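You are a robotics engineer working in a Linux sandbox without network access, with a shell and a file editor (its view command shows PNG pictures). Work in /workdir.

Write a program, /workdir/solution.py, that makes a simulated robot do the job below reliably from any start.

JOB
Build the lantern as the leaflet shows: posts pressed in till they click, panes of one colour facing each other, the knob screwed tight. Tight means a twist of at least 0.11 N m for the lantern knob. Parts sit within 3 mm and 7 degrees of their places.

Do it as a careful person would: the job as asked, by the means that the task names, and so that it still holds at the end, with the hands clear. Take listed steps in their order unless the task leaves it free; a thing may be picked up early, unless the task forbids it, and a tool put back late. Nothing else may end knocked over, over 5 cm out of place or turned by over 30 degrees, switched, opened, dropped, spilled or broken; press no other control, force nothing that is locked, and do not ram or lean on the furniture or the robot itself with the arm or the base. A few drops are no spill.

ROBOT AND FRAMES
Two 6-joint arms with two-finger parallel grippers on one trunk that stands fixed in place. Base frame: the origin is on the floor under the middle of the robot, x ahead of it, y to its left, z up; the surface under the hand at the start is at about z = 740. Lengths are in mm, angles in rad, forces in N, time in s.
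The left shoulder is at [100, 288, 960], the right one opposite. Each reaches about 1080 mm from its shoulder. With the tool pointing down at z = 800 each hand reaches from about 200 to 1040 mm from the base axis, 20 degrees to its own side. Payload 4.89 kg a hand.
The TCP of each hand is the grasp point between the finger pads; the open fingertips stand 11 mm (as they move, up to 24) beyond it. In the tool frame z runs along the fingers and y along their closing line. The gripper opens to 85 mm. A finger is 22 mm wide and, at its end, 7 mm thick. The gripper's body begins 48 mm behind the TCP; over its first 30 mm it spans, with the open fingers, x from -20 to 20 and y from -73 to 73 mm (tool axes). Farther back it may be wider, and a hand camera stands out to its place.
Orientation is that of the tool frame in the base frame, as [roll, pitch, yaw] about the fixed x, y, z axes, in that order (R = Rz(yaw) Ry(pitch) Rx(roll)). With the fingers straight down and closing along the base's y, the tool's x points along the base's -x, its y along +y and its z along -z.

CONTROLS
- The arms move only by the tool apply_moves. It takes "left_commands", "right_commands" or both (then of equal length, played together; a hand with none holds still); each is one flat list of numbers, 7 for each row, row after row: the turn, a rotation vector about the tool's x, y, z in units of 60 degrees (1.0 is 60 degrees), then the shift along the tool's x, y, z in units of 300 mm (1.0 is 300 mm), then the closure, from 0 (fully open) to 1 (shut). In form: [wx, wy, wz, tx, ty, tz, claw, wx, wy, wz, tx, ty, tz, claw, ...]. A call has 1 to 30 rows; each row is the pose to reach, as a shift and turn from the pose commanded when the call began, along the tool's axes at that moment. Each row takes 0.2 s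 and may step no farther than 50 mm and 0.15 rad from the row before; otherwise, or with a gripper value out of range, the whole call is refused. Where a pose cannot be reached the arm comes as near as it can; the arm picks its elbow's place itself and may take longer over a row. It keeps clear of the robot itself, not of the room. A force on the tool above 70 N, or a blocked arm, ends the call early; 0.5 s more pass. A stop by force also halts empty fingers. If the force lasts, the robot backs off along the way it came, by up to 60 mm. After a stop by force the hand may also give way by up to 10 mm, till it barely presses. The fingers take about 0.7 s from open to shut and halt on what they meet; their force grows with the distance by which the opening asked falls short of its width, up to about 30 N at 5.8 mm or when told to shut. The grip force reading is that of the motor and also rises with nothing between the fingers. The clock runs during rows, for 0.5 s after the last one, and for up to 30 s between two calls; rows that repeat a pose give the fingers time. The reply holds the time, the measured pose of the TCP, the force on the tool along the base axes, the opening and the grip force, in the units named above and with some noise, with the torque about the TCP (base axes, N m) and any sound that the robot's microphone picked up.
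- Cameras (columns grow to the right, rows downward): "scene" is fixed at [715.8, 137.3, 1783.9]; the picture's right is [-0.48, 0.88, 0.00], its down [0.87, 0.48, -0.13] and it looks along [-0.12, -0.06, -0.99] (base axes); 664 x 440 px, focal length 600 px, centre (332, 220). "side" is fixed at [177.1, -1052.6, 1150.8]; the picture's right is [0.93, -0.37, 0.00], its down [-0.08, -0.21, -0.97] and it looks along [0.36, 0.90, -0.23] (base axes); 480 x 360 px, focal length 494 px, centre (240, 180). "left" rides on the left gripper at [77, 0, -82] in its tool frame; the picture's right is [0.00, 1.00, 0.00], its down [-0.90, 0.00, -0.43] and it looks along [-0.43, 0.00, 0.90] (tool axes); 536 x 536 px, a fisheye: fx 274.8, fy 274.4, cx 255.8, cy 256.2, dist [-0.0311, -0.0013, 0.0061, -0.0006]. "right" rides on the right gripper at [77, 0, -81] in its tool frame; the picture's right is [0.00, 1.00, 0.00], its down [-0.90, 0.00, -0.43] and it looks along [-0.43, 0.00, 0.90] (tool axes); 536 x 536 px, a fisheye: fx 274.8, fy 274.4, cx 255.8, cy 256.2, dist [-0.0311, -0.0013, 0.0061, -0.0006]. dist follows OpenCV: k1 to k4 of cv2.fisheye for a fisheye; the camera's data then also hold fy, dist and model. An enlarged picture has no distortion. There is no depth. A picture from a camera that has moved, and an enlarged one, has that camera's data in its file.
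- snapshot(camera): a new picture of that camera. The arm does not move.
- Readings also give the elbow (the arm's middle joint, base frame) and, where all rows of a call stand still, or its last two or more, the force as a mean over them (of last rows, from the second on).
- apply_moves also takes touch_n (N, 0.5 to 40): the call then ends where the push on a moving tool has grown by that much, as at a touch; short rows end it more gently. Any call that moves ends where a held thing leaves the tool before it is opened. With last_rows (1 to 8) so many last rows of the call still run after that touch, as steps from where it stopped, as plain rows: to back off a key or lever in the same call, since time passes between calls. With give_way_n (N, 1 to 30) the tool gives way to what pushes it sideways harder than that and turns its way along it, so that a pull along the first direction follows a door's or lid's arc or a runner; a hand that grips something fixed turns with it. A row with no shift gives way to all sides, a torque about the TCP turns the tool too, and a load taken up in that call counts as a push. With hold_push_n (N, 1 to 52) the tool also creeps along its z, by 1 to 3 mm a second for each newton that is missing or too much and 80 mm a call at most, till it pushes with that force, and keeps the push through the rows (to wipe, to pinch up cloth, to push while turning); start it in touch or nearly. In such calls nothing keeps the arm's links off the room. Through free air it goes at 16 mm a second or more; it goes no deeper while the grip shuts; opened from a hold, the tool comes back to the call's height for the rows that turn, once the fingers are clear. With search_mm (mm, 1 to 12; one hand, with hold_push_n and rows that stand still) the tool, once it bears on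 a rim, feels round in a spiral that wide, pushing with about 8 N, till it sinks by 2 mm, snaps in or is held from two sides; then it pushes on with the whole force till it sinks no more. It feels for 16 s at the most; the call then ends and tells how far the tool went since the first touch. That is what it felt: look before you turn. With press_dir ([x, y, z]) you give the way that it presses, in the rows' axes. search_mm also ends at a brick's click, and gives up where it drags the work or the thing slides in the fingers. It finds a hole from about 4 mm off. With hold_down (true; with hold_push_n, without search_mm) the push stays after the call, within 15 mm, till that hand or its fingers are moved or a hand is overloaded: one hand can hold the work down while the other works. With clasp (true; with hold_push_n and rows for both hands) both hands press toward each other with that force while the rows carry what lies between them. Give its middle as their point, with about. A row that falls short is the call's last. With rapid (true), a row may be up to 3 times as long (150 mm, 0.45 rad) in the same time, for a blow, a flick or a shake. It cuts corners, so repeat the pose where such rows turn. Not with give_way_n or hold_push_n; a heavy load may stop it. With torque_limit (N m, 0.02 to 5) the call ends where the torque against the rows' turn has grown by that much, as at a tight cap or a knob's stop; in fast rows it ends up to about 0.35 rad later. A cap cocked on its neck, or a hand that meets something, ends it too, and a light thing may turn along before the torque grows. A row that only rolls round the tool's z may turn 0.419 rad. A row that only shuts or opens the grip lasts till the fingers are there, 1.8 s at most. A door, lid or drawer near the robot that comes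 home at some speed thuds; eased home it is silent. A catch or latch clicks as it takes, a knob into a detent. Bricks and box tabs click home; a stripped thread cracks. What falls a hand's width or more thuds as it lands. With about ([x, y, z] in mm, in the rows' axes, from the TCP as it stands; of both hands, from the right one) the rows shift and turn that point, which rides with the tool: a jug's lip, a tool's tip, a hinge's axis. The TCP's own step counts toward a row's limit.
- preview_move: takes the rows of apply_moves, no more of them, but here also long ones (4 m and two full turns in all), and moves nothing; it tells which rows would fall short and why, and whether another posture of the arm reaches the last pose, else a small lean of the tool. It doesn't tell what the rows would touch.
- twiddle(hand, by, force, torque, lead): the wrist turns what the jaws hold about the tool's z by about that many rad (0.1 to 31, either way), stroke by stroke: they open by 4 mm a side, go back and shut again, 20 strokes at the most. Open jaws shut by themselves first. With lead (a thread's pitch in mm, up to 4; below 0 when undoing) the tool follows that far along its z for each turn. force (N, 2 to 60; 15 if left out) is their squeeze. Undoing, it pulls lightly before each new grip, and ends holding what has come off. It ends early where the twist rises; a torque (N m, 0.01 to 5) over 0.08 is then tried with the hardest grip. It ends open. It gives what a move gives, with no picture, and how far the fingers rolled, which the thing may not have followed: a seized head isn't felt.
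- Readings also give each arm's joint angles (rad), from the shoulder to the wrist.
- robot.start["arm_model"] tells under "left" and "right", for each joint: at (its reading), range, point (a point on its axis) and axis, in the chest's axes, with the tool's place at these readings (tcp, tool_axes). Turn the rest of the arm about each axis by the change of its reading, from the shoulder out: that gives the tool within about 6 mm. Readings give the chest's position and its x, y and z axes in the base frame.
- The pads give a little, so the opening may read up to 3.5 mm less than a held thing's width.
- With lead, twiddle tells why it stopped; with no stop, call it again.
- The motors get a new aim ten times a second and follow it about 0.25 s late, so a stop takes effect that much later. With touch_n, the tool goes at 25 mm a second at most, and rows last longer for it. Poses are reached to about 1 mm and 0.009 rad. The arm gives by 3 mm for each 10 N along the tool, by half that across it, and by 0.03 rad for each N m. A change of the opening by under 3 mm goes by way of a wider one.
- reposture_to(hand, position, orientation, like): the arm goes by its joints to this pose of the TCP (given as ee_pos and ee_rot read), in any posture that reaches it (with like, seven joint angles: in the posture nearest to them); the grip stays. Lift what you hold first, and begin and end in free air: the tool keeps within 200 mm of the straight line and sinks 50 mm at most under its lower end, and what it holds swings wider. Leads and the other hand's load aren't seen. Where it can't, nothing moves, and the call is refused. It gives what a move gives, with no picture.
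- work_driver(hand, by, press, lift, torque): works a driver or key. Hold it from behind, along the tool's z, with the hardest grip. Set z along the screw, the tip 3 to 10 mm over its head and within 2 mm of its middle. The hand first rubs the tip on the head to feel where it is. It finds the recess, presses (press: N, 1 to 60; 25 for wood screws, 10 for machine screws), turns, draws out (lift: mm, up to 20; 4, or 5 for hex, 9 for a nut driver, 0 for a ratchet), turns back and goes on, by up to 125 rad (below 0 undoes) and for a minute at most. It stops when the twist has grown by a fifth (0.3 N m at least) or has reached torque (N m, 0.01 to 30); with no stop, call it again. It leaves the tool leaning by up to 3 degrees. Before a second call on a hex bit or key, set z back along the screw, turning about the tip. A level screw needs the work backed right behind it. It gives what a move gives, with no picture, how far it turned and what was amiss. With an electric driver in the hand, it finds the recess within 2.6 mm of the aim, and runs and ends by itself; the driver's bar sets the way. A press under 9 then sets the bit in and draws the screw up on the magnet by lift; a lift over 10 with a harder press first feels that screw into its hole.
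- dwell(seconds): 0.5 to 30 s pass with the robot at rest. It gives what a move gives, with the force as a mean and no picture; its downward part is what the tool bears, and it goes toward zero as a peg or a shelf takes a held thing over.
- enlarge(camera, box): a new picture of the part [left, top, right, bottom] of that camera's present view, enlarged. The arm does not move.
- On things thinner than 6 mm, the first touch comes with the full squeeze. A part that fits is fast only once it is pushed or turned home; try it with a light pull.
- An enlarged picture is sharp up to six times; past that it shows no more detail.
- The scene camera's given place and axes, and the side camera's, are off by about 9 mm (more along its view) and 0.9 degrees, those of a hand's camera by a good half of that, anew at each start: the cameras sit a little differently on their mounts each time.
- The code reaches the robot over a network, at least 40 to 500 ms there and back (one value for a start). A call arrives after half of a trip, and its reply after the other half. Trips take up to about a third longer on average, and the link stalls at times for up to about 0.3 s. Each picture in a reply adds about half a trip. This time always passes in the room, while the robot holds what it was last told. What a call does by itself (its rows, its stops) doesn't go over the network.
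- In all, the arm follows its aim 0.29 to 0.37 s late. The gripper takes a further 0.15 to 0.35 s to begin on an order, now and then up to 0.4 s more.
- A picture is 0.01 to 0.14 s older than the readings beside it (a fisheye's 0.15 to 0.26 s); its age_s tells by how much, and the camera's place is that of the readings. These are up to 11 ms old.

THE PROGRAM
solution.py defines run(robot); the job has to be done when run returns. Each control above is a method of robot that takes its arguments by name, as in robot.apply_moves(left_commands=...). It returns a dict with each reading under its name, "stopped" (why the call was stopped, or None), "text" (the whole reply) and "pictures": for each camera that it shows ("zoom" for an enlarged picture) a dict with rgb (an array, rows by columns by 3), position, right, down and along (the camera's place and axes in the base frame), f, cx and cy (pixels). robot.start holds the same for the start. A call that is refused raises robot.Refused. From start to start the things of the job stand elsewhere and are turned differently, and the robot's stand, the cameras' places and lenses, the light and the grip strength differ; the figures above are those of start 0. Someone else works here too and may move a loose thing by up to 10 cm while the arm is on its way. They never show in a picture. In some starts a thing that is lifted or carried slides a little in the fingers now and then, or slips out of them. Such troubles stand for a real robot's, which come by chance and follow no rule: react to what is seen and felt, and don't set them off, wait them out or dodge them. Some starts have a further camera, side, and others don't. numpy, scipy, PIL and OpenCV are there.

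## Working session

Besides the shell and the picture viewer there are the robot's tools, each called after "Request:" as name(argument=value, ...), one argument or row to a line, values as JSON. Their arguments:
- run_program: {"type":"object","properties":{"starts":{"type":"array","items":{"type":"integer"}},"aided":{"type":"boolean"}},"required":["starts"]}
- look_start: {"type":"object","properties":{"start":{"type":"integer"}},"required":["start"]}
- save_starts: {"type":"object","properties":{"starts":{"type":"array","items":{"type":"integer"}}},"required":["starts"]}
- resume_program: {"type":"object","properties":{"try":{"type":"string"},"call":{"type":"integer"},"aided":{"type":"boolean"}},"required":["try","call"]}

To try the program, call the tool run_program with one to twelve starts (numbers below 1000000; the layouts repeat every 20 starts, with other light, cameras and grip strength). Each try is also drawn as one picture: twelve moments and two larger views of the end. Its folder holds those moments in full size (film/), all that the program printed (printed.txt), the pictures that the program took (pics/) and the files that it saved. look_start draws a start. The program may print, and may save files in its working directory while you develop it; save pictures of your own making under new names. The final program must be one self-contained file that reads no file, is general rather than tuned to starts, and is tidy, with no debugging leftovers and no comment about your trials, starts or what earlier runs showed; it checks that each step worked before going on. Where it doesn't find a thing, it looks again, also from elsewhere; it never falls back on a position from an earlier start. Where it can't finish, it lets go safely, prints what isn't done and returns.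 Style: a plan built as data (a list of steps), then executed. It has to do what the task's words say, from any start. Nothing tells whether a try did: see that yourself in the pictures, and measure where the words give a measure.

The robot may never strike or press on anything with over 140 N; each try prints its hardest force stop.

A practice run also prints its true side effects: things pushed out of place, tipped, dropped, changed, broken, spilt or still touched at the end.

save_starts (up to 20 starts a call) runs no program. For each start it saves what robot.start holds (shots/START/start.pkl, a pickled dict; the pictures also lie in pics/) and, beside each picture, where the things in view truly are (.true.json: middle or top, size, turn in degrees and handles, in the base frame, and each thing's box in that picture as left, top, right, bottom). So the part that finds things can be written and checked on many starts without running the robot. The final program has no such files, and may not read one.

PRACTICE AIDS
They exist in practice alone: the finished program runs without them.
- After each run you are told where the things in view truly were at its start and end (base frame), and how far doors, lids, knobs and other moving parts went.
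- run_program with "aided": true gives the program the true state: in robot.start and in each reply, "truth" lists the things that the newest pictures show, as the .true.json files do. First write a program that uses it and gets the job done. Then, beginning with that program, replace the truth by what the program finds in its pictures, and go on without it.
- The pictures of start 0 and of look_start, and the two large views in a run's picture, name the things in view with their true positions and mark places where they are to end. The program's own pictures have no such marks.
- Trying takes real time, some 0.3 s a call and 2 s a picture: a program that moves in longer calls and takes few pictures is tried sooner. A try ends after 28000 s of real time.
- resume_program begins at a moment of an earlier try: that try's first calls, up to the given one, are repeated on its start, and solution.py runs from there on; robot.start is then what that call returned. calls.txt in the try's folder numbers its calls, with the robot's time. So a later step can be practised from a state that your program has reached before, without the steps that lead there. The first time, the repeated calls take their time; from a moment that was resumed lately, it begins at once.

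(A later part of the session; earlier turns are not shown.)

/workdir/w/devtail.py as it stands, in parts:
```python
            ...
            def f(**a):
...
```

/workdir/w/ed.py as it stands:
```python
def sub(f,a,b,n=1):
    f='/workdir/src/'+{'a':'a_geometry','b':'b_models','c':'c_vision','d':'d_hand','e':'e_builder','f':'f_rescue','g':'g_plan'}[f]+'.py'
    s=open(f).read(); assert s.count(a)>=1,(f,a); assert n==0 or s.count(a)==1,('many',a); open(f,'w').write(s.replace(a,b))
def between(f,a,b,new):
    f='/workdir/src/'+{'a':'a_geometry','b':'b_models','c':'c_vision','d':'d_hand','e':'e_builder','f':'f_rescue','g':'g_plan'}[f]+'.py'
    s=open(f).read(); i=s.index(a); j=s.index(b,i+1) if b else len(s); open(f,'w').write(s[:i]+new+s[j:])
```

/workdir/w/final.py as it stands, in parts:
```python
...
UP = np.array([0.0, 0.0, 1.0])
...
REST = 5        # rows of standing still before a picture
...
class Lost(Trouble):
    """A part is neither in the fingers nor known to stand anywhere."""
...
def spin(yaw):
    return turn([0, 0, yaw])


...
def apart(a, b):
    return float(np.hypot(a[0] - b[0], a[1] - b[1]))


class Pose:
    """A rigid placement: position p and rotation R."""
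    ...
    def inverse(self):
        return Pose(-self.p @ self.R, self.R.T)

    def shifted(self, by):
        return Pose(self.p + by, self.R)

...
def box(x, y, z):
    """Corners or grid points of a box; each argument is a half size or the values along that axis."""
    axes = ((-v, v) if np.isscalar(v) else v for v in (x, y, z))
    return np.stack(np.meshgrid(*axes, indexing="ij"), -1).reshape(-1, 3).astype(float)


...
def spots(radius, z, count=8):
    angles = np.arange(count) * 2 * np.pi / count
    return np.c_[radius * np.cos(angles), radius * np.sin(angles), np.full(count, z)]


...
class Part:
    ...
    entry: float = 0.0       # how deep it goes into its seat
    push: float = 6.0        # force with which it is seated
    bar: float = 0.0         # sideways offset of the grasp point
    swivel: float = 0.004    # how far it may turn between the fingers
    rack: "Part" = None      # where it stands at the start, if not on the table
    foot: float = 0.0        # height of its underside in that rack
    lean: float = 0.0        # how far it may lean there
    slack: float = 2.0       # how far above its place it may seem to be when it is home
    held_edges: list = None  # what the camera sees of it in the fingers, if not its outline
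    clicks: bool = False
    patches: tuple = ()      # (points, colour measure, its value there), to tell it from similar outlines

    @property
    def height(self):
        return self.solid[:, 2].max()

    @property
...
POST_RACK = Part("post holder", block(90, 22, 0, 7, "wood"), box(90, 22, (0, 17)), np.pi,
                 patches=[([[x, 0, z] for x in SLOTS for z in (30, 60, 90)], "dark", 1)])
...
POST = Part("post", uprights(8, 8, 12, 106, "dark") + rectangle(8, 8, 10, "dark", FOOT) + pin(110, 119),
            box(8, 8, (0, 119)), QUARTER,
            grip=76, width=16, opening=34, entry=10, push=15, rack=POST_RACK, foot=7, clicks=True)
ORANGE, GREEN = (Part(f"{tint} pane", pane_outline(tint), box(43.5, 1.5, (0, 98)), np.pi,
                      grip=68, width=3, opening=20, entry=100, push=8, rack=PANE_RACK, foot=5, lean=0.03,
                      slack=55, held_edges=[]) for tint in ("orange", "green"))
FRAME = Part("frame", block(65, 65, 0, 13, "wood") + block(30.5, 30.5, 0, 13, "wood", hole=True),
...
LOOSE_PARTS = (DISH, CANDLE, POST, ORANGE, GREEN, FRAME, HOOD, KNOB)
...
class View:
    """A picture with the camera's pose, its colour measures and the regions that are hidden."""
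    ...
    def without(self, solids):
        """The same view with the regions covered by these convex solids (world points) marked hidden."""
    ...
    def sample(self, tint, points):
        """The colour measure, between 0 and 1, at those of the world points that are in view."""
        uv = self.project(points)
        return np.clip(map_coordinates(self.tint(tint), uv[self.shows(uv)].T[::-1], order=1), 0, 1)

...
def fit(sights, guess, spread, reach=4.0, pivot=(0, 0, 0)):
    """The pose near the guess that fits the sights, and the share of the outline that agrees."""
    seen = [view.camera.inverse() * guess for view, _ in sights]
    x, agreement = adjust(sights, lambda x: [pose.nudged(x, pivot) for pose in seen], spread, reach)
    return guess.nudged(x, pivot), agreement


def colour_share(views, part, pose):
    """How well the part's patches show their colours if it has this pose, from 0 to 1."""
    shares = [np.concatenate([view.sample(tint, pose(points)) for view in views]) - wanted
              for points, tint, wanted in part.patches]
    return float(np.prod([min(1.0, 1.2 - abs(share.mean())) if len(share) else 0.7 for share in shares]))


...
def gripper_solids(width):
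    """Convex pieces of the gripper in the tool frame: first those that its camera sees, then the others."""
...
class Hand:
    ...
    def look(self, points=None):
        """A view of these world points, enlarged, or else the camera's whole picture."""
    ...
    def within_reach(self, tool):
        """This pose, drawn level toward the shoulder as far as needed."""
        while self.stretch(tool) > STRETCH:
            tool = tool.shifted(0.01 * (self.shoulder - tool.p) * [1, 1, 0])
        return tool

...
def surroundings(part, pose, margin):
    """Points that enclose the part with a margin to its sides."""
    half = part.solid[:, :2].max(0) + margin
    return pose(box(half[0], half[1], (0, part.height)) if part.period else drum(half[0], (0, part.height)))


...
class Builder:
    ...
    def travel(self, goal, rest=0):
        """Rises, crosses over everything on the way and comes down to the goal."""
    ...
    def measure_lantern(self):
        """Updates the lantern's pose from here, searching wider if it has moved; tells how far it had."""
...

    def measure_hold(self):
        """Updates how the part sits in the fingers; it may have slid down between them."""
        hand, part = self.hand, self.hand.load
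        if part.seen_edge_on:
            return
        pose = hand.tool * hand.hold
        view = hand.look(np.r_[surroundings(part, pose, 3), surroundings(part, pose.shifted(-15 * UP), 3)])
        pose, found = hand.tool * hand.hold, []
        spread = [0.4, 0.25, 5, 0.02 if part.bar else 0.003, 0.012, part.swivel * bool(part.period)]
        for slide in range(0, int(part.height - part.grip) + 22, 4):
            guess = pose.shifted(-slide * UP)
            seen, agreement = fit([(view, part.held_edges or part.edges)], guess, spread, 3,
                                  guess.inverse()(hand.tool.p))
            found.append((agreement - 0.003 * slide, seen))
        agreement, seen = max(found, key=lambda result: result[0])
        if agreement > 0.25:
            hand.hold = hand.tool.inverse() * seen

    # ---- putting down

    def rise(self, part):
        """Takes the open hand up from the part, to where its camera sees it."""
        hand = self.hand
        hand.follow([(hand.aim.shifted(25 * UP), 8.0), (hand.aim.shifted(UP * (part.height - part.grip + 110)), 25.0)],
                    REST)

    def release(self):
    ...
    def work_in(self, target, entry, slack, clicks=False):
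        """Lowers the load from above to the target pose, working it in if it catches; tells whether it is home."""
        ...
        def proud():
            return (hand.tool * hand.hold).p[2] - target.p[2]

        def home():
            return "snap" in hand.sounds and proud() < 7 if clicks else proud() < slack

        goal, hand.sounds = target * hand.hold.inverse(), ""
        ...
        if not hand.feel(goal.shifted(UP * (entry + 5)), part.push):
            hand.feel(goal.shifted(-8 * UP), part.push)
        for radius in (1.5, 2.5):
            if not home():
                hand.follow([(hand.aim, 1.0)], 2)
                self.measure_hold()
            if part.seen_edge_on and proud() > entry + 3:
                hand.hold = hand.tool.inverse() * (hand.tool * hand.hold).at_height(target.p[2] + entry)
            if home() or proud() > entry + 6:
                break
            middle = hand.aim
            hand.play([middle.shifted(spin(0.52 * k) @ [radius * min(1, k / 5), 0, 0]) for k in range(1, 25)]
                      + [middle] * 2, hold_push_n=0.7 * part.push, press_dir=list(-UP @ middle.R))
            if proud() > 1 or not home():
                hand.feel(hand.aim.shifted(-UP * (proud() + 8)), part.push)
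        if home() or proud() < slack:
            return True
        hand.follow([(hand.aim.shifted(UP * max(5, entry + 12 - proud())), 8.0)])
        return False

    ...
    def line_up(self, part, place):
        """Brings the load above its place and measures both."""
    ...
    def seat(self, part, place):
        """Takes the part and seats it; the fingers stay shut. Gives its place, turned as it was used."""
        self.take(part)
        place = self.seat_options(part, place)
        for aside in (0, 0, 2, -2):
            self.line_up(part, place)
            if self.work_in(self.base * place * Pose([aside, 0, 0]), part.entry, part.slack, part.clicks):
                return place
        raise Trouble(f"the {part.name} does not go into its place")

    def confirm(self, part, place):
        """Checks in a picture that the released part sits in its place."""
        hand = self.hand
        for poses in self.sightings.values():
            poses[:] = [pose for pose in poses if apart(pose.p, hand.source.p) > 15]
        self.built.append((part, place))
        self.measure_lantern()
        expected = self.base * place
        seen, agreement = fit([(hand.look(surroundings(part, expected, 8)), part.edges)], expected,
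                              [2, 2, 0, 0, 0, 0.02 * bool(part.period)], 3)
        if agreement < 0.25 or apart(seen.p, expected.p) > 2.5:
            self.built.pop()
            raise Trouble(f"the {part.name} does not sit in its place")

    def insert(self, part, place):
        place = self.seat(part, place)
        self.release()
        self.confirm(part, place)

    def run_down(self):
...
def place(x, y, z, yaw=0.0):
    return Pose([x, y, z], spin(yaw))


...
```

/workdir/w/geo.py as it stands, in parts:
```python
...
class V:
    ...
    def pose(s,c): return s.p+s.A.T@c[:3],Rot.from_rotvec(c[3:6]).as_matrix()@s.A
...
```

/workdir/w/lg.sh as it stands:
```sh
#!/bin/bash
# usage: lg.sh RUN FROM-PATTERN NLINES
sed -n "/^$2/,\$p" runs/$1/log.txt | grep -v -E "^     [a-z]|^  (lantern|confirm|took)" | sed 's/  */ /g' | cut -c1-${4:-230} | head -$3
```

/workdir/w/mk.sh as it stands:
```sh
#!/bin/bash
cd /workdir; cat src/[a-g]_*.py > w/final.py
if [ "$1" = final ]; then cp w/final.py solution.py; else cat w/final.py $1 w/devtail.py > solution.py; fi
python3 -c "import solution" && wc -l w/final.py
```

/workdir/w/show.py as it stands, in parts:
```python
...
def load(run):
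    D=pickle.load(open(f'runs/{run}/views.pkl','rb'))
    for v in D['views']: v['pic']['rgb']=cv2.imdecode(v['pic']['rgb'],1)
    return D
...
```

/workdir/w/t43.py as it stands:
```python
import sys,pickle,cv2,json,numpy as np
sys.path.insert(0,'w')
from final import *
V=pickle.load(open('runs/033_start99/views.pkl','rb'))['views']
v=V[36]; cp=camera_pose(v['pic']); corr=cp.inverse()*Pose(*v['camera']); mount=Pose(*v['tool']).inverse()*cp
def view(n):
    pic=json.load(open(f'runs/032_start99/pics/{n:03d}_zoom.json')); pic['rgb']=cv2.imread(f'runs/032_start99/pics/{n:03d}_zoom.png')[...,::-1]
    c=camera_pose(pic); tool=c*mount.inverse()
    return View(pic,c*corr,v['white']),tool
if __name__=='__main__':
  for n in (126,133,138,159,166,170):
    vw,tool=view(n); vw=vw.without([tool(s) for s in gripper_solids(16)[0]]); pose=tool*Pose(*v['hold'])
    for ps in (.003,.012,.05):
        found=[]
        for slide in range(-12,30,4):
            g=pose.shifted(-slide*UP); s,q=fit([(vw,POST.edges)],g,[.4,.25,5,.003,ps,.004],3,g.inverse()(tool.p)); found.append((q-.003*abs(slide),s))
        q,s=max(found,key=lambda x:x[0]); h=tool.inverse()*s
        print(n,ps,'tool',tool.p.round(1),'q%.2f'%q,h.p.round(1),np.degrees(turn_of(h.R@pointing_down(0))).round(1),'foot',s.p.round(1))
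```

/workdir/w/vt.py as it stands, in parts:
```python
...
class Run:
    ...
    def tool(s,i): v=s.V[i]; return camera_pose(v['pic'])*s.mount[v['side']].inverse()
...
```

```bash
cd /workdir; rm w/postholds.pkl; cat > w/t44.py <<'E'
import sys,glob,pickle,cv2,numpy as np
sys.path.insert(0,'w')
from final import *
from multiprocessing import Pool
P={p.name:p for p in LOOSE_PARTS}
def mk(v):
    pic=dict(v['pic']); pic['rgb']=cv2.imdecode(pic['rgb'],1); tool=Pose(*v['tool'])
    return View(pic,Pose(*v['camera']),v['white']).without([tool(s) for s in gripper_solids(v['width'])[0]]),tool
def est(view,tool,pose,part,H):
    found=[]
    for slide,swing,pen in H:
        g=pose.shifted(-slide*UP); s,q=fit([(view,part.held_edges or part.edges)],g,[.4,.25,5,.02 if part.bar else .003,swing,part.swivel*bool(part.period)],3,g.inverse()(tool.p)); found.append((q-pen,s,slide,swing))
    return max(found,key=lambda x:x[0])
def one(f):
    V=pickle.load(open(f,'rb'))['views']; R=[]
    for i,v in enumerate(V):
        if not(v['tag']=='measure_hold' and V[i-1]['tag'] in('take','measure_lantern') and V[i-2]['tag'] in ('take','hover_over')): continue
        part=P[v['load']]; view,tool=mk(v); pose=tool*Pose(*v['hold']); S=range(0,int(part.height-part.grip)+22,4)
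        true=None
        if v['truth']:
            c=[t for t in v['truth'] if t['name'].endswith(part.name)]; t=min(c,key=lambda t:np.linalg.norm(t['centre']-pose(part.middle)))
            true=np.array([*t['centre'][:2],t['foot_top_z'][0]])
        out={}
        for k,H in (('cur',[(s,.012,.003*s) for s in S]),('v1',[(s,.003+.0005*s,.003*s) for s in S]+[(0,.05,.1)])):
            q,s,sl,sw=est(view,tool,pose,part,H)
            out[k]=(None if true is None else tool.R.T@(true-s.p),q,tool.R.T@(s.p-pose.p),sw)
        R.append((f.split('/')[1],i,part.name,out))
    return R
if __name__=='__main__':
    F=[f for f in sorted(glob.glob('runs/0*/views.pkl')) if int(f.split('/')[1][:3]) in (16,19,20,24,25,26,28,29,31,33)]
    R=sum(Pool(2).map(one,F,1),[]); pickle.dump(R,open('w/t44.pkl','wb'))
    for n in P:
      for k in ('cur','v1'):
        E=np.array([r[3][k][0] for r in R if r[2]==n and r[3][k][0] is not None])
        if len(E): print(n,k,len(E),E.mean(0).round(2),E.std(0).round(2),np.abs(E).max(0).round(1),'qmin %.2f'%min(r[3][k][1] for r in R if r[2]==n))
    for r in R:
        a,b=r[3]['cur'],r[3]['v1']
        if abs(b[2][2])>6 or abs(a[2][2]-b[2][2])>3 or b[3]==.05: print(r[:3],*[f'{k}: err {None if x[0] is None else x[0].round(1)} move {x[2].round(1)} q{x[1]:.2f} sw{x[3]:.3f}' for k,x in r[3].items()])
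E
time python3 w/t44.py
```

```text
dish cur 33 [ 0.67  0.17 -0.56] [0.69 0.57 0.36] [1.9 1.2 1.3] qmin 0.87
dish v1 33 [ 0.67  0.17 -0.55] [0.67 0.57 0.35] [1.9 1.2 1.2] qmin 0.87
candle cur 33 [ 0.65 -0.03 -0.29] [0.84 0.37 0.43] [2.5 0.8 1.1] qmin 0.58
candle v1 33 [ 0.62 -0.03 -0.33] [0.84 0.37 0.43] [2.4 0.8 1. ] qmin 0.58
post cur 204 [-0.54  0.1  -0.71] [0.96 0.49 1.08] [3.3 1.3 7.1] qmin 0.71
post v1 204 [ 0.16  0.11 -0.45] [0.78 0.5  0.98] [3.3 1.3 6.3] qmin 0.67
orange pane cur 16 [ 0.79  0.06 -1.22] [0.74 0.38 1.57] [2.7 0.7 4.2] qmin 0.58
orange pane v1 16 [ 1.33  0.07 -0.99] [1.94 0.38 1.65] [6.4 0.8 4.2] qmin 0.58
green pane cur 16 [ 0.94 -0.16 -1.41] [1.25 0.36 2.24] [3.2 0.9 5.7] qmin 0.66
green pane v1 16 [ 0.98 -0.14 -1.66] [1.26 0.35 2.08] [3.3 0.9 5.7] qmin 0.64
frame cur 19 [-0.49  0.08 -0.43] [0.87 0.59 0.6 ] [1.9 1.2 1.9] qmin 0.55
frame v1 19 [-0.51  0.07 -0.42] [0.9  0.59 0.6 ] [2.  1.2 1.9] qmin 0.55
hood cur 19 [ 0.36  0.18 -0.1 ] [0.65 0.48 0.37] [1.4 1.1 0.8] qmin 0.63
hood v1 19 [ 0.42  0.18 -0.13] [0.68 0.48 0.35] [1.6 1.1 0.8] qmin 0.64
knob cur 23 [ 1.   -0.11 -0.64] [0.96 0.42 0.6 ] [2.8 0.9 1.5] qmin 0.35
knob v1 23 [ 0.92 -0.11 -0.52] [0.97 0.42 0.7 ] [2.7 0.9 1.6] qmin 0.35
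('016_start40', 35, 'post') cur: err [ 3.3 -0.1 -2.1] move [-3.   0.6 27.3] q0.81 sw0.012 v1: err [ 3.3 -0.1 -2.1] move [-3.   0.6 27.2] q0.81 sw0.017
('016_start43', 36, 'post') cur: err [-0.2 -0.2 -0.4] move [ 0.9 -0.   0.8] q0.97 sw0.012 v1: err [-0.2 -0.2 -0.5] move [ 0.9 -0.   0.9] q0.87 sw0.050
('016_start43', 42, 'post') cur: err [-0.5  0.2 -0.4] move [ 0.8 -0.   0.7] q0.97 sw0.012 v1: err [-0.6  0.2 -0.4] move [ 0.8 -0.   0.7] q0.88 sw0.050
('016_start52', 50, 'post') cur: err [ 2.1 -0.8 -4.3] move [-1.5  0.3  4. ] q0.74 sw0.012 v1: err [ 0.5 -0.7 -0.9] move [0.1 0.3 0.6] q0.89 sw0.005
('016_start57', 41, 'post') cur: err [-1.1  0.5 -0.8] move [ 1.3 -0.7  0.7] q0.97 sw0.012 v1: err [-1.2  0.5 -0.9] move [ 1.3 -0.7  0.8] q0.87 sw0.050
('016_start58', 53, 'orange pane') cur: err [ 2.3  0.7 -1.2] move [-0.2  0.3  0.8] q0.73 sw0.012 v1: err [6.4 0.8 0.2] move [-4.2  0.3 -0.6] q0.71 sw0.050
('016_start58', 59, 'orange pane') cur: err [ 1.2 -0.  -1.8] move [-0.1  0.4  1.3] q0.69 sw0.012 v1: err [6.1 0.1 0.2] move [-5.   0.2 -0.8] q0.69 sw0.050
('019_start42', 50, 'post') cur: err [ 0.1  0.1 -1. ] move [ 0.9 -0.1  0.2] q0.91 sw0.012 v1: err [ 0.   0.1 -1.1] move [ 1.  -0.1  0.3] q0.82 sw0.050
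('019_start44', 50, 'post') cur: err [-1.9 -1.  -0.1] move [ 0.9  0.1 -0.2] q0.97 sw0.012 v1: err [-1.9 -1.  -0.2] move [ 0.9  0.1 -0.1] q0.87 sw0.050
('019_start48', 47, 'post') cur: err [-0.3  0.3 -0.7] move [1.  0.2 0.9] q0.88 sw0.012 v1: err [-0.4  0.3 -0.8] move [1.  0.2 1. ] q0.79 sw0.050
('019_start49', 29, 'post') cur: err [ 0.7  0.2 -1. ] move [ 0.6 -0.2  0.9] q0.99 sw0.012 v1: err [ 0.7  0.2 -1.1] move [ 0.7 -0.2  1. ] q0.89 sw0.050
('019_start49', 47, 'post') cur: err [ 0.2 -0.3 -1.8] move [-0.1 -0.1  2. ] q1.00 sw0.012 v1: err [ 0.3 -0.3 -2. ] move [-0.2 -0.1  2.2] q0.90 sw0.050
('019_start50', 35, 'post') cur: err [-2.1 -1.1 -1. ] move [0.9 0.7 1. ] q0.93 sw0.012 v1: err [-2.1 -1.1 -1.1] move [0.9 0.7 1.1] q0.83 sw0.050
('019_start53', 39, 'post') cur: err [ 1.5  0.5 -1.3] move [0.6 0.  1.3] q0.81 sw0.012 v1: err [ 1.3  0.5 -1. ] move [0.7 0.  1.1] q0.83 sw0.050
('019_start54', 29, 'post') cur: err [-0.4 -0.2 -1.2] move [0.9 0.1 1.3] q0.91 sw0.012 v1: err [-0.4 -0.2 -1.3] move [0.9 0.1 1.4] q0.82 sw0.050
('019_start55', 41, 'post') cur: err [-0.8 -0.   0. ] move [0.8 0.1 0.5] q0.95 sw0.012 v1: err [-0.8 -0.  -0.1] move [0.8 0.1 0.5] q0.86 sw0.050
('019_start56', 29, 'post') cur: err [-2.4  0.4 -1.1] move [ 1.  -1.4  0.7] q0.71 sw0.012 v1: err [-0.6  0.4 -4.3] move [-0.8 -1.4  3.9] q0.68 sw0.007
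('019_start56', 41, 'post') cur: err [-2.4  0.6 -0.2] move [ 1.  -1.4  0.8] q0.75 sw0.012 v1: err [-2.4  0.6 -0.3] move [ 1.1 -1.4  0.9] q0.67 sw0.050
('019_start59', 91, 'knob') cur: err [ 1.6 -0.1 -1.4] move [0.1 0.  1.8] q0.46 sw0.012 v1: err [-0.1  0.1  1.3] move [ 1.8 -0.1 -1. ] q0.74 sw0.050
('020_start67', 30, 'post') cur: err None move [ 1.9 -0.1 33.9] q0.71 sw0.012 v1: err None move [ 2.5 -0.1 34.1] q0.71 sw0.021
('024_start1', 17, 'post') cur: err [-0.8 -0.  -1. ] move [0.8 0.3 0.9] q0.91 sw0.012 v1: err [-0.8 -0.  -1.1] move [0.8 0.3 1. ] q0.82 sw0.050
('025_start5', 17, 'post') cur: err [-0.7 -0.4 -0.4] move [ 0.8 -0.2 -0. ] q0.89 sw0.012 v1: err [-0.7 -0.3 -0.6] move [ 0.7 -0.2  0.2] q0.82 sw0.050
('026_start4', 23, 'post') cur: err [-1.3  0.8  1. ] move [ 1.  -0.5 15.9] q0.79 sw0.012 v1: err [-1.3  0.8  1. ] move [ 1.  -0.5 15.8] q0.79 sw0.009
('028_start4', 30, 'post') cur: err [ 0.1  0.3 -0.5] move [ 0.8 -0.1 15.6] q0.82 sw0.012 v1: err [ 0.1  0.3 -0.4] move [ 0.8 -0.1 15.5] q0.82 sw0.009
('029_start0', 29, 'post') cur: err [ 1.2  0.3 -7.1] move [-0.5 -0.3  6.9] q0.72 sw0.012 v1: err [ 0.8  0.3 -6.3] move [-0.1 -0.3  6. ] q0.71 sw0.003
('031_start84', 42, 'post') cur: err None move [1.  0.7 0.5] q0.91 sw0.012 v1: err None move [1.  0.7 0.6] q0.81 sw0.050
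('031_start84', 48, 'post') cur: err None move [1.  0.8 0.7] q0.97 sw0.012 v1: err None move [1.  0.8 0.8] q0.87 sw0.050
('031_start85', 36, 'post') cur: err None move [ 0.8 -0.3  0.5] q0.90 sw0.012 v1: err None move [ 0.9 -0.3  0.6] q0.81 sw0.050
('031_start86', 36, 'post') cur: err None move [ 1.  -0.4  0.2] q0.93 sw0.012 v1: err None move [ 1.1 -0.4  0.3] q0.83 sw0.050
('031_start90', 91, 'knob') cur: err None move [ 0.1 -0.   1.6] q0.44 sw0.012 v1: err None move [ 1.9  0.  -1. ] q0.58 sw0.050
('031_start92', 39, 'post') cur: err None move [0.9 0.  0.6] q0.96 sw0.012 v1: err None move [0.9 0.  0.7] q0.86 sw0.050
real	1m24.665s
user	2m40.753s
sys	0m4.230s
```

```bash
cd /workdir; cat > w/t45.py <<'E'
import sys,glob,pickle,numpy as np
sys.path.insert(0,'w')
from final import *
R=pickle.load(open('w/t44.pkl','rb')); A=[]
for run in sorted({r[0] for r in R}):
    V=pickle.load(open(f'runs/{run}/views.pkl','rb'))['views']
    for r in R:
        if r[0]==run and r[2]=='post' and V[r[1]-1]['tag']=='take' and abs(r[3]['cur'][2][2])<3:
            t=Pose(*V[r[1]-1]['tool']); u=Pose(*V[r[1]]['tool'])
            A.append([76*(t.R.T@-UP)[0],76*(u.R.T@-UP)[0],r[3]['cur'][2][0],r[3]['v1'][2][0],V[r[1]]['hold'][0][0]])
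A=np.array(A); print(len(A),A.mean(0).round(2),A.std(0).round(2)); print(np.corrcoef(A.T).round(2))
E
python3 w/t45.py
```

```text
273 [-0.   -0.09  0.76  0.05 -0.25] [0.17 0.18 0.63 0.37 0.59]
[[ 1.   -0.29 -0.07 -0.09  0.23]
 [-0.29  1.    0.05  0.02 -0.16]
 [-0.07  0.05  1.   -0.01  0.15]
 [-0.09  0.02 -0.01  1.   -0.  ]
 [ 0.23 -0.16  0.15 -0.    1.  ]]
```

```bash
cd /workdir; cat > w/t46.py <<'E'
import sys,pickle,cv2,numpy as np,collections
sys.path.insert(0,'w')
from final import *
P={p.name:p for p in LOOSE_PARTS}
rows=pickle.load(open('w/confirms.pkl','rb')); D=collections.defaultdict(list)
def ev(view,part,exp):
    seen,q=fit([(view,part.edges)],exp,[2,2,0,0,0,0.02*bool(part.period)],3)
    if part is POST: c=view.sample('brass',seen(spots(1.5,117))); c=c.mean() if len(c) else -1
    elif part.seen_edge_on: c=view.sample(part.edges[0].tint,seen(box(range(-30,31,10),[0],[95]))).mean()
    else: c=colour_share([view],part,seen)
    return q,apart(seen.p,exp.p),c
for r in rows:
    v=r['v']; pic=dict(v['pic']); pic['rgb']=cv2.imdecode(pic['rgb'],1); tool=Pose(*v['tool'])
    view=View(pic,Pose(*v['camera']),v['white']).without([tool(s) for s in gripper_solids(v['width'])[0]])
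    part=P[v['built'][-1][0]]; exp=Pose(*v['base'])*Pose(*v['built'][-1][1])
    D[part.name].append((*ev(view,part,exp),ev(view,part,exp.shifted(-8*UP))[0]))
for k,a in D.items():
    a=np.array(a); print(k,len(a),'q',np.percentile(a[:,0],[0,5,50]).round(2),'d',np.percentile(a[:,1],[50,95,100]).round(2),'c',np.percentile(a[:,2],[0,5,50]).round(2),'q if 8 proud',np.percentile(a[:,3],[5,50,95]).round(2))
import t43
for n in (113,146,178):
    vw,tool=t43.view(n); b=Pose([481,8.7,740],spin(np.radians(5.8)))
    if n>113: print(n,ev(vw,POST,b*Pose([48,48,16])))
E
python3 w/t46.py
```

```text
dish 44 q [0.71 0.78 0.83] d [0.42 0.9  1.94] c [1. 1. 1.] q if 8 proud [0.41 0.47 0.51]
candle 44 q [0.72 0.73 0.79] d [1.45 2.05 2.28] c [1. 1. 1.] q if 8 proud [0.53 0.64 0.75]
post 176 q [0.67 0.74 0.85] d [0.2  0.47 0.71] c [0.86 0.95 0.99] q if 8 proud [0.62 0.71 0.8 ]
orange pane 88 q [0.49 0.5  0.61] d [0.88 1.48 1.65] c [0.53 0.6  0.71] q if 8 proud [0.46 0.57 0.68]
green pane 87 q [0.53 0.54 0.58] d [1.12 1.53 4.82] c [0.55 1.   1.  ] q if 8 proud [0.48 0.58 0.66]
frame 42 q [0.53 0.56 0.64] d [0.24 0.4  0.57] c [0.2  0.2  0.24] q if 8 proud [0.27 0.35 0.37]
hood 42 q [0.68 0.73 0.87] d [0.27 0.5  0.58] c [1. 1. 1.] q if 8 proud [0.42 0.42 0.43]
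knob 29 q [0.92 0.93 0.94] d [0.84 1.14 1.2 ] c [1. 1. 1.] q if 8 proud [0.26 0.51 0.54]
146 (0.1569072262440757, 2.2172935872143937, np.float32(0.0))
178 (0.38691071855228304, 1.1086470809081468, np.float32(0.0))
```

```bash
cd /workdir; cat > w/t47.py <<'E'
import sys,pickle,cv2,numpy as np,collections
sys.path.insert(0,'w')
from final import *
P={p.name:p for p in LOOSE_PARTS}
rows=pickle.load(open('w/confirms.pkl','rb')); D=collections.defaultdict(list)
for r in rows:
    v=r['v']; part=P[v['built'][-1][0]]
    if part is POST: continue
    pic=dict(v['pic']); pic['rgb']=cv2.imdecode(pic['rgb'],1); tool=Pose(*v['tool'])
    view=View(pic,Pose(*v['camera']),v['white']).without([tool(s) for s in gripper_solids(v['width'])[0]])
    exp=Pose(*v['base'])*Pose(*v['built'][-1][1])
    seen,q=fit([(view,part.edges)],exp,[2,2,0,0,0,0.02*bool(part.period)],3)
    d=tool.R.T@(seen.p-exp.p); t=[np.nan]*2
    if v['truth']:
        c=[t for t in v['truth'] if t['name'].endswith(part.name)]; c=min(c,key=lambda t:apart(t['centre'],exp.p)); b=[t for t in v['truth'] if t['name'].endswith('base')][0]
        if apart(c['centre'],exp.p)<8: t=(tool.R.T@(np.array(c['centre'])-b['centre']-(exp.p-v['base'][0])))[:2]
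    D[part.name].append([*d[:2],*t])
    if np.hypot(*d[:2])>2.0: print(r['run'],r['i'],part.name,d.round(1),round(q,2),np.round(t,1))
for k,a in D.items():
    a=np.array(a); print(k,np.nanmean(a,0).round(2),np.nanstd(a,0).round(2))
E
python3 w/t47.py
```

```text
016_start43 27 candle [2.  0.3 0. ] 0.8 [0.9 0.5]
016_start57 84 green pane [ 4.8 -0.4 -0.2] 0.56 [-7.3 -1.1]
019_start42 29 candle [ 1.9 -0.6  0. ] 0.84 [ 1.2 -0.8]
020_start62 32 candle [1.5 1.4 0. ] 0.82 [nan nan]
020_start64 27 candle [1.9 0.7 0. ] 0.76 [nan nan]
020_start69 29 candle [ 2.  -0.5  0. ] 0.84 [nan nan]
020_start71 27 candle [2.2 0.7 0. ] 0.79 [nan nan]
dish [-0.01  0.12  0.24 -0.01] [0.47 0.31 0.51 0.48]
candle [1.28 0.06 0.66 0.05] [0.51 0.56 0.52 0.46]
orange pane [ 0.67  0.11 -0.1   0.3 ] [0.55 0.4  0.62 0.48]
green pane [ 1.01  0.08 -0.06 -0.13] [0.57 0.37 1.25 0.51]
frame [-0.2  -0.06 -0.04  0.08] [0.13 0.11 0.61 0.62]
hood [-0.05  0.04  0.43  0.23] [0.19 0.22 0.71 0.91]
knob [-0.81  0.1  -0.09 -0.27] [0.24 0.17 0.15 0.43]
```

```bash
cd /workdir; diff <(cat keep/032/[a-g]_*.py) <(cat src/[a-g]_*.py) && echo "src unchanged since 032"; w/lg.sh 016_start57 "slide in the second green" 24 200; cat runs/016_start57/printed.txt
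```

```text
src unchanged since 032
slide in the second green pane, facing it (#226 t=369.5)
 look left v69 q0.65 [769.3 254.0 745.0 y-72.3] true(-1.3 -4.0 +0.0 y+0.3 t2)
 hold v71 q0.53 [3.03 0.08 112.2 r[-0. 1.2 0. ]] true(+6.1 +0.2 +45.1 y-0.1 t0)
 #240 395.0 apply_moves [630.3, -7.6, 941.5] F [-0.8, -0.2, 1.2] w 2.7 ['touch']
 hold v73 q0.62 [2.20 0.08 110.5 r[ 0. 0.9 -0. ]] true(+3.6 +0.2 +42.8 y-0.1 t1)
 wiggled to [630.4 -8. 941.1]
 #245 403.7 apply_moves [630.3, -8.0, 941.0] F [1.2, 0.4, 1.2] w 2.7 ['touch']
 hold v74 q0.65 [3.20 0.08 112.5 r[ 0. 1.3 -0. ]] true(+4.3 +0.0 +44.3 y-0.1 t1)
 wiggled to [630.8 -8.5 940.7]
 #249 412.4 apply_moves [630.9, -8.0, 940.5] F [-0.4, 0.8, 0.5] w 2.7 ['touch']
 hold v75 q0.66 [3.60 0.08 113.3 r[ 0. 1.5 -0. ]] true(+4.3 -0.5 +44.6 y+0.0 t2)
 lowered False [ 0.8 0. 61.4] true(+5.1 -0.5 +106.0 y-0.2 t2)
 hold v76 q0.48 [7.39 0.14 144.9 r[ 0. 2.6 -0. ]] true(+7.7 -0.0 +76.1 y-0.0 t2)
 #259 425.4 apply_moves [629.3, -7.7, 939.3] F [-0.2, 0.0, 1.9] w 2.7 ['touch']
 hold v78 q0.25 [4.88 0.14 141.9 r[ 0. 1.7 -0. ]] true(+2.1 -1.0 +72.4 y-0.0 t4)
 wiggled to [629.7 -8. 939. ]
 #264 434.2 apply_moves [629.6, -8.0, 938.7] F [0.2, 0.0, 1.5] w 2.7 ['touch']
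 hold v79 q0.10 [4.88 0.14 141.9 r[ 0. 1.7 -0. ]] true(+2.3 -0.0 +72.1 y-0.0 t4)
 wiggled to [629.5 -7.5 938.9]
 #269 443.0 apply_moves [629.5, -7.9, 938.6] F [0.2, -0.3, 1.4] w 2.7 ['touch']
 hold v80 q0.15 [4.88 0.14 141.9 r[ 0. 1.7 -0. ]] true(+2.8 -0.4 +72.2 y-0.2 t4)
 lowered False [ 1.1 1. 30.8] true(+4.0 +0.5 +103.0 y-0.2 t4)
 hold v81 q0.50 [9.69 0.11 179.9 r[ 0. 2.9 -0. ]] true(+7.8 -0.2 +110.7 y-0.2 t3)
 lowered True [-0.4 -0.9 -3.1] true(+3.8 -0.7 +107.0 y-0.1 t5)
slide in the second green pane, facing it: the green pane does not sit in its place
slide in the second green pane, facing it: the green pane is not in sight
slide in the second green pane, facing it: the green pane is not in sight
slide in the second green pane, facing it: the green pane is not in sight
Not done: slide in the second green pane, facing it; lay the frame on the posts; set the hood into the frame; screw the knob tight
```

```bash
cd /workdir; python3 - <<'E'
import sys
sys.path.insert(0,'w')
from ed import *
between('e','    def measure_hold(self):','    # ---- putting down','''    def measure_hold(self):
        """Updates how the part sits in the fingers; it may have slid down or swung between them."""
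        hand, part = self.hand, self.hand.load
        if part.seen_edge_on:
            return
        pose = hand.tool * hand.hold
        view = hand.look(np.r_[surroundings(part, pose, 3), surroundings(part, pose.shifted(-15 * UP), 3)])
        pose, found = hand.tool * hand.hold, []
        slides = range(0, int(part.height - part.grip) + 22, 4)
        for slide, swing, doubt in [(0, 0.05, 0.1), *((slide, 0.003 + slide / 2000, 0.003 * slide) for slide in slides)]:
            guess = pose.shifted(-slide * UP)
            spread = [0.4, 0.25, 5, 0.02 if part.bar else 0.003, swing, part.swivel * bool(part.period)]
            seen, agreement = fit([(view, part.held_edges or part.edges)], guess, spread, 3,
                                  guess.inverse()(hand.tool.p))
            found.append((agreement - doubt, seen))
        agreement, seen = max(found, key=lambda result: result[0])
        if agreement > 0.25:
            hand.hold = hand.tool.inverse() * seen

''')
sub('e','''            return "snap" in hand.sounds and proud() < 7 if clicks else proud() < slack
''','''            return "snap" in hand.sounds if clicks else proud() < slack
''')
sub('e','''            if home() or proud() > entry + 6:
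                break
''','''            if home() or proud() > (entry - 3 if clicks else entry + 6):  # a post on the rim would only swing
                break
''')
sub('e','''        if home() or proud() < slack:
            return True
''','''        if home():
            return True
''')
sub('e','''        for aside in (0, 0, 2, -2):
            self.line_up(part, place)
            if self.work_in(self.base * place * Pose([aside, 0, 0]), part.entry, part.slack, part.clicks):
''','''        for x, y in ((0, 0), (0, 0), (2, 0), (-2, 0), (0, 2), (0, -2)):
            self.line_up(part, place)
            if self.work_in(self.base * place * Pose([x, y, 0]), part.entry, part.slack, part.clicks):
''')
between('e','    def confirm(self, part, place):','    def insert(self','''    def confirm(self, part, place):
        """Checks in a picture, or else in a second one from aside, that the released part sits in its place."""
        hand = self.hand
        for poses in self.sightings.values():
            poses[:] = [pose for pose in poses if apart(pose.p, hand.source.p) > 15]
        self.built.append((part, place))
        for aside in (0, 30 * hand.sign):
            if aside:
                self.travel(hand.within_reach(hand.aim.shifted([0, aside, 20])), REST)
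            self.measure_lantern()
            expected = self.base * place
            seen, agreement = fit([(hand.look(surroundings(part, expected, 8)), part.edges)], expected,
                                  [2, 2, 0, 0, 0, 0.02 * bool(part.period)], 3)
            if agreement > part.proof and apart(seen.p, expected.p) < 3:
                return
        self.built.pop()
        raise Lost(part, "does not sit in its place")

''')
sub('b','''    held_edges: list = None''','''    proof: float = 0.4       # the share of its outline that must show when it sits in its place
    held_edges: list = None''')
sub('b','''rack=POST_RACK, foot=7, clicks=True)''','''rack=POST_RACK, foot=7, proof=0.55, clicks=True)''')
sub('b','''slack=55, held_edges=[])''','''slack=55, proof=0.3, held_edges=[])''')
E
cat > w/m_off.py <<'E'

_mp=make_plan
def make_plan(builder):
    return _mp(builder)[:11]
_wi=Builder.work_in
_OFF=[(3.2,0),(-3.2,0),(0,2.8),(2.3,-2.0)]
def _work_in(self,target,entry,slack,clicks=False):
    if clicks:
        k=sum(p is POST for p,_ in self.built)
        target=target*Pose([*_OFF[k],0])
    return _wi(self,target,entry,slack,clicks)
Builder.work_in=_work_in
E
awk 'length>120 {print FILENAME":"FNR": "length}' src/*.py; w/mk.sh w/m_off.py
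```

```text
src/e_builder.py:307: 121
1560 w/final.py
```

Request:
run_program(
  starts=[99,62,43,87],
  aided=true,
)

```text
start 99: the program ran to its end; ended at 296 s after 175 calls; force stops 0; side effects: none; picture: runs/034_start99/film.png
truly, at the start (base frame, mm): lantern base middle [481.0, 7.0, 755.0], turned -85.0 degrees; candle dish middle [647.0, 22.0, 748.0], turned 136.0 degrees; beeswax candle middle [343.0, 112.0, 769.0], turned -14.0 degrees; orange pane middle [448.0, 286.0, 794.0], turned -98.0 degrees; orange pane middle [539.0, 273.0, 794.0], turned -98.0 degrees; green pane middle [493.0, 280.0, 794.0], turned -98.0 degrees; green pane middle [584.0, 267.0, 794.0], turned -98.0 degrees; lantern frame middle [551.0, -286.0, 746.0], turned 171.0 degrees; lantern hood middle [342.0, -301.0, 769.0], turned 12.0 degrees; lantern post middle [443.0, 122.0, 806.0], turned -80.0 degrees; lantern post middle [489.0, 129.0, 806.0], turned -80.0 degrees; lantern post middle [534.0, 137.0, 806.0], turned -80.0 degrees; lantern post middle [579.0, 145.0, 806.0], turned -80.0 degrees; lantern knob middle [499.0, -133.0, 754.0], turned -120.0 degrees; lantern leaflet middle [806.0, -25.0, 873.0], turned -90.0 degrees; post holder middle [511.0, 133.0, 748.0], turned 10.0 degrees
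truly, at the end (base frame, mm): lantern base middle [480.0, 8.0, 755.0], turned -85.0 degrees; candle dish middle [479.0, 8.0, 774.0], turned 121.0 degrees; beeswax candle middle [479.0, 8.0, 799.0], turned -29.0 degrees; orange pane middle [448.0, 286.0, 794.0], turned -98.0 degrees; orange pane middle [539.0, 273.0, 794.0], turned -98.0 degrees; green pane middle [493.0, 280.0, 794.0], turned -98.0 degrees; green pane middle [584.0, 267.0, 794.0], turned -98.0 degrees; lantern frame middle [551.0, -286.0, 746.0], turned 171.0 degrees; lantern hood middle [342.0, -301.0, 769.0], turned 12.0 degrees; lantern post middle [532.0, -35.0, 816.0], turned -85.0 degrees; lantern post middle [523.0, 61.0, 816.0], turned -85.0 degrees; lantern post middle [436.0, -44.0, 816.0], turned -84.0 degrees; lantern post middle [427.0, 52.0, 816.0], turned -85.0 degrees; lantern knob middle [499.0, -133.0, 754.0], turned -120.0 degrees; carousel vane middle [484.0, -423.0, 763.0], turned 90.0 degrees; carousel vane middle [436.0, -423.0, 763.0], turned 90.0 degrees
The lantern is built.

start 62: the program ran to its end; ended at 414 s after 256 calls; force stops 0; side effects: none; picture: runs/034_start62/film.png
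truly, at the start (base frame, mm): lantern base middle [668.0, 35.0, 755.0], turned -81.0 degrees; candle dish middle [804.0, 66.0, 748.0], turned 45.0 degrees; beeswax candle middle [515.0, 170.0, 769.0], turned 65.0 degrees; orange pane middle [610.0, 309.0, 794.0], turned -74.0 degrees; orange pane middle [699.0, 335.0, 794.0], turned -74.0 degrees; green pane middle [654.0, 322.0, 794.0], turned -74.0 degrees; green pane middle [743.0, 348.0, 794.0], turned -74.0 degrees; lantern frame middle [752.0, -195.0, 746.0], turned -116.0 degrees; lantern hood middle [537.0, -122.0, 769.0], turned 86.0 degrees; lantern post middle [664.0, 163.0, 806.0], turned -96.0 degrees; lantern post middle [710.0, 159.0, 806.0], turned -96.0 degrees; lantern post middle [756.0, 154.0, 806.0], turned -96.0 degrees; lantern post middle [801.0, 149.0, 806.0], turned -96.0 degrees; lantern knob middle [557.0, 33.0, 754.0], turned -3.0 degrees; pane holder middle [677.0, 329.0, 752.0], turned 16.0 degrees; carousel vane middle [538.0, -373.0, 763.0], turned 90.0 degrees
truly, at the end (base frame, mm): lantern base middle [667.0, 36.0, 755.0], turned -81.0 degrees; candle dish middle [666.0, 35.0, 774.0], turned 12.0 degrees; beeswax candle middle [666.0, 35.0, 799.0], turned 93.0 degrees; orange pane middle [610.0, 309.0, 794.0], turned -74.0 degrees; orange pane middle [699.0, 335.0, 794.0], turned -74.0 degrees; green pane middle [654.0, 322.0, 794.0], turned -74.0 degrees; green pane middle [743.0, 348.0, 794.0], turned -74.0 degrees; lantern frame middle [752.0, -195.0, 746.0], turned -116.0 degrees; lantern hood middle [537.0, -122.0, 769.0], turned 86.0 degrees; lantern post middle [721.0, -4.0, 816.0], turned -81.0 degrees; lantern post middle [707.0, 90.0, 816.0], turned -81.0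 degrees; lantern post middle [627.0, -19.0, 816.0], turned -81.0 degrees; lantern post middle [612.0, 76.0, 816.0], turned -81.0 degrees; lantern knob middle [484.0, 29.0, 754.0], turned -3.0 degrees; carousel vane middle [538.0, -373.0, 763.0], turned 90.0 degrees; carousel vane middle [586.0, -373.0, 763.0], turned 90.0 degrees
The lantern is built.

start 43: the program ran to its end; ended at 470 s after 226 calls; force stops 0; side effects: none; picture: runs/034_start43/film.png
truly, at the start (base frame, mm): lantern base middle [729.0, 74.0, 755.0], turned 25.0 degrees; candle dish middle [564.0, 122.0, 748.0], turned -12.0 degrees; beeswax candle middle [484.0, 169.0, 769.0], turned 112.0 degrees; orange pane middle [597.0, 326.0, 794.0], turned -54.0 degrees; orange pane middle [672.0, 380.0, 794.0], turned -54.0 degrees; green pane middle [634.0, 353.0, 794.0], turned -54.0 degrees; green pane middle [709.0, 406.0, 794.0], turned -54.0 degrees; lantern frame middle [669.0, -185.0, 746.0], turned 98.0 degrees; lantern hood middle [496.0, -24.0, 769.0], turned -15.0 degrees; lantern post middle [599.0, 234.0, 806.0], turned -90.0 degrees; lantern post middle [645.0, 234.0, 806.0], turned -90.0 degrees; lantern post middle [691.0, 234.0, 806.0], turned -90.0 degrees; lantern post middle [737.0, 234.0, 806.0], turned -90.0 degrees; lantern knob middle [497.0, -178.0, 754.0], turned 142.0 degrees; pane holder middle [653.0, 366.0, 752.0], turned 36.0 degrees; carousel vane middle [538.0, -323.0, 763.0], turned 90.0 degrees
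truly, at the end (base frame, mm): lantern base middle [733.0, 73.0, 755.0], turned 26.0 degrees; candle dish middle [733.0, 73.0, 774.0], turned 35.0 degrees; beeswax candle middle [732.0, 73.0, 799.0], turned 158.0 degrees; orange pane middle [597.0, 326.0, 794.0], turned -54.0 degrees; orange pane middle [672.0, 380.0, 794.0], turned -54.0 degrees; green pane middle [634.0, 353.0, 794.0], turned -54.0 degrees; green pane middle [709.0, 406.0, 794.0], turned -54.0 degrees; lantern frame middle [669.0, -185.0, 746.0], turned 98.0 degrees; lantern hood middle [496.0, -24.0, 769.0], turned -15.0 degrees; lantern post middle [798.0, 51.0, 816.0], turned -64.0 degrees; lantern post middle [755.0, 137.0, 816.0], turned -64.0 degrees; lantern post middle [711.0, 9.0, 816.0], turned -64.0 degrees; lantern post middle [669.0, 95.0, 816.0], turned -64.0 degrees; lantern knob middle [497.0, -178.0, 754.0], turned 142.0 degrees; carousel vane middle [538.0, -323.0, 763.0], turned 90.0 degrees; carousel vane middle [586.0, -323.0, 763.0], turned 90.0 degrees
The lantern is built.

start 87: the program ran to its end; ended at 350 s after 224 calls; force stops 0; side effects: none; picture: runs/034_start87/film.png
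truly, at the start (base frame, mm): lantern base middle [339.0, 250.0, 755.0], turned 96.0 degrees; candle dish middle [530.0, -56.0, 748.0], turned 59.0 degrees; beeswax candle middle [374.0, -62.0, 769.0], turned -47.0 degrees; orange pane middle [476.0, 218.0, 794.0], turned -80.0 degrees; orange pane middle [566.0, 235.0, 794.0], turned -80.0 degrees; green pane middle [521.0, 227.0, 794.0], turned -80.0 degrees; green pane middle [611.0, 243.0, 794.0], turned -80.0 degrees; lantern frame middle [617.0, -223.0, 746.0], turned 166.0 degrees; lantern hood middle [367.0, -174.0, 769.0], turned -61.0 degrees; lantern post middle [505.0, 70.0, 806.0], turned -74.0 degrees; lantern post middle [549.0, 83.0, 806.0], turned -74.0 degrees; lantern post middle [593.0, 96.0, 806.0], turned -74.0 degrees; lantern post middle [637.0, 109.0, 806.0], turned -74.0 degrees; lantern knob middle [477.0, -248.0, 754.0], turned 29.0 degrees; post holder middle [571.0, 90.0, 748.0], turned 16.0 degrees; lantern leaflet middle [831.0, -8.0, 873.0], turned -89.0 degrees
truly, at the end (base frame, mm): lantern base middle [338.0, 251.0, 755.0], turned 96.0 degrees; candle dish middle [337.0, 251.0, 774.0], turned 85.0 degrees; beeswax candle middle [337.0, 252.0, 799.0], turned 19.0 degrees; orange pane middle [476.0, 218.0, 794.0], turned -80.0 degrees; orange pane middle [566.0, 235.0, 794.0], turned -80.0 degrees; green pane middle [521.0, 227.0, 794.0], turned -80.0 degrees; green pane middle [611.0, 243.0, 794.0], turned -80.0 degrees; lantern frame middle [617.0, -223.0, 746.0], turned 166.0 degrees; lantern hood middle [367.0, -174.0, 769.0], turned -61.0 degrees; lantern post middle [391.0, 209.0, 816.0], turned -84.0 degrees; lantern post middle [380.0, 304.0, 816.0], turned -84.0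 degrees; lantern post middle [295.0, 198.0, 816.0], turned -84.0 degrees; lantern post middle [285.0, 294.0, 816.0], turned -84.0 degrees; lantern knob middle [477.0, -248.0, 754.0], turned 29.0 degrees; carousel vane middle [484.0, -423.0, 763.0], turned 90.0 degrees; carousel vane middle [436.0, -423.0, 763.0], turned 90.0 degrees
The lantern is built.
```

```bash
cd /workdir; for s in 99 62 43 87; do echo "== $s"; sed -n '/^press in the first/,/^take/p' runs/034_start$s/log.txt | grep -E "^press|hold v|lowered|wiggled|snap|!!|leant" | sed 's/  */ /g; s/true(.*//' | cut -c1-110 | awk '/^press/{printf "\n%s %s %s %s:",$1,$2,$3,$4} /lowered/{printf " %s",$2} /wiggled/{printf " wig"} /hold v/{s=$0; sub(/.*q/,"q",s); gsub(/ +/," ",s); h=s} /!!/{print} END{print ""}'; done; w/lg.sh 034_start62 "press in the first" 34 150
```

```text
== 99

press in the first: False True
press in the second: True
press in the third: False True
press in the fourth: True
== 62

press in the first: False False False True
press in the second: False False True
press in the third: True
press in the fourth: False False False False True
== 43

press in the first: False False wig wig False wig True
press in the second: False True
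press in the third: True
press in the fourth: False wig wig True
== 87

press in the first: False wig wig False wig wig False wig True
press in the second: True
press in the third: True
press in the fourth: True
press in the first post (#97 t=175.7)
 look left v32 q0.75 [664.5 163.3 747.0 y-6.2] true(-0.5 -0.3 +0.0 y+0.2 t0)
 hold v34 q0.87 [-0.94 0.15 76.0 r[ 0. -0.1 0. ]] true(-0.5 +0.1 +0.7 y+0.1 t0)
 #111 200.2 apply_moves [723.5, -5.0, 838.3] F [-1.1, 0.2, -0.1] w 16.3 ['touch']
 hold v36 q0.90 [-0.67 0.30 75.2 r[ 0. -0. 0.]] true(+0.8 -0.5 -0.3 y+0.1 t2)
 lowered False [ 1.7 1.4 21.8] true(+1.9 +0.8 +21.0 y+0.1 t2)
 hold v37 q0.91 [-0.57 0.27 75.2 r[0.1 0. 0. ]] true(+0.4 -0.1 -0.3 y+0.2 t1)
 #121 212.4 apply_moves [724.4, -5.2, 838.7] F [0.2, 1.3, 0.8] w 16.3 ['touch']
 hold v39 q0.89 [-0.42 0.35 74.3 r[0. 0.1 0. ]] true(+0.5 -0.1 -2.0 y+0.1 t3)
 lowered False [ 1.6 -1.7 21.7] true(+1.9 -1.9 +20.0 y+0.1 t3)
 hold v40 q0.86 [-0.42 0.31 74.2 r[0.1 0.1 0. ]] true(+0.5 -0.1 -1.1 y+0.1 t3)
 #131 224.5 apply_moves [726.7, -4.9, 838.7] F [0.4, 0.5, -0.5] w 16.3 ['touch']
 hold v42 q0.76 [2.17 0.39 71.2 r[0.1 2. 0. ]] true(+2.7 -0.4 -3.9 y+0.1 t6)
 lowered False [ 0.5 -0.1 23.3] true(+3.0 -0.4 +19.0 y+0.1 t6)
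 hold v43 q0.77 [2.06 0.33 71.2 r[0.1 2. 0. ]] true(+1.0 +0.0 -3.5 y+0.1 t4)
 #140 236.7 apply_moves [723.0, -4.8, 830.8] F [-1.3, 1.9, 2.1] w 16.3 ['heard: snap', 'touch']
 lowered True [4. 1.1 3.5] true(+3.8 +0.1 +0.0 y+0.1 t3)
press in the second post (#144 t=241.7)
 look left v47 q0.76 [710.2 158.6 747.0 y-6.2] true(-0.2 +0.4 +0.0 y+0.2 t0)
 hold v49 q0.91 [0.75 0.37 76.0 r[-0.1 -0.1 0. ]] true(-0.6 -0.4 +0.3 y+0.2 t0)
 #157 265.8 apply_moves [704.6, 89.1, 841.6] F [0.8, 0.1, 0.3] w 16.1 ['touch']
 hold v51 q0.96 [1.08 0.37 75.5 r[-0. -0. 0.]] true(+0.1 +0.0 -0.2 y+0.2 t1)
 lowered False [-3.7 -1.4 23.3] true(-3.9 -1.2 +23.0 y+0.1 t1)
 hold v52 q0.91 [1.20 0.31 75.4 r[0. 0. 0.]] true(+0.1 +0.5 -0.6 y+0.2 t1)
 #166 278.4 apply_moves [704.7, 88.6, 841.3] F [0.5, 0.4, 0.1] w 16.1 ['touch']
 hold v54 q0.90 [1.36 0.35 74.1 r[0. 0.1 0. ]] true(-0.2 -0.7 -1.4 y-0.1 t3)
 lowered False [-3.8 -0.7 22. ] true(-3.9 -0.9 +20.0 y+0.0 t3)
 hold v55 q0.88 [1.33 0.31 74.1 r[0.1 0.1 0. ]] true(+0.5 -0.1 -2.4 y-0.1 t3)
 #176 291.6 apply_moves [707.3, 90.2, 831.3] F [-0.6, -0.2, 1.7] w 16.1 ['heard: snap', 'touch']
 lowered True [-2.5 0.3 1.2] true(-3.2 -0.2 +0.0 y+0.0 t0)
press in the third post (#180 t=296.6)
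 look left v59 q0.76 [756.0 153.5 747.0 y-6.2] true(+0.0 +0.5 +0.0 y+0.2 t0)
 hold v61 q0.91 [0.18 0.16 76.0 r[ 0. -0. 0.]] true(-0.4 -0.5 +0.4 y-0.0 t0)
 #193 322.3 apply_moves [627.3, -19.6, 831.7] F [0.2, 0.7, 2.1] w 15.9 ['heard: snap', 'touch']
```

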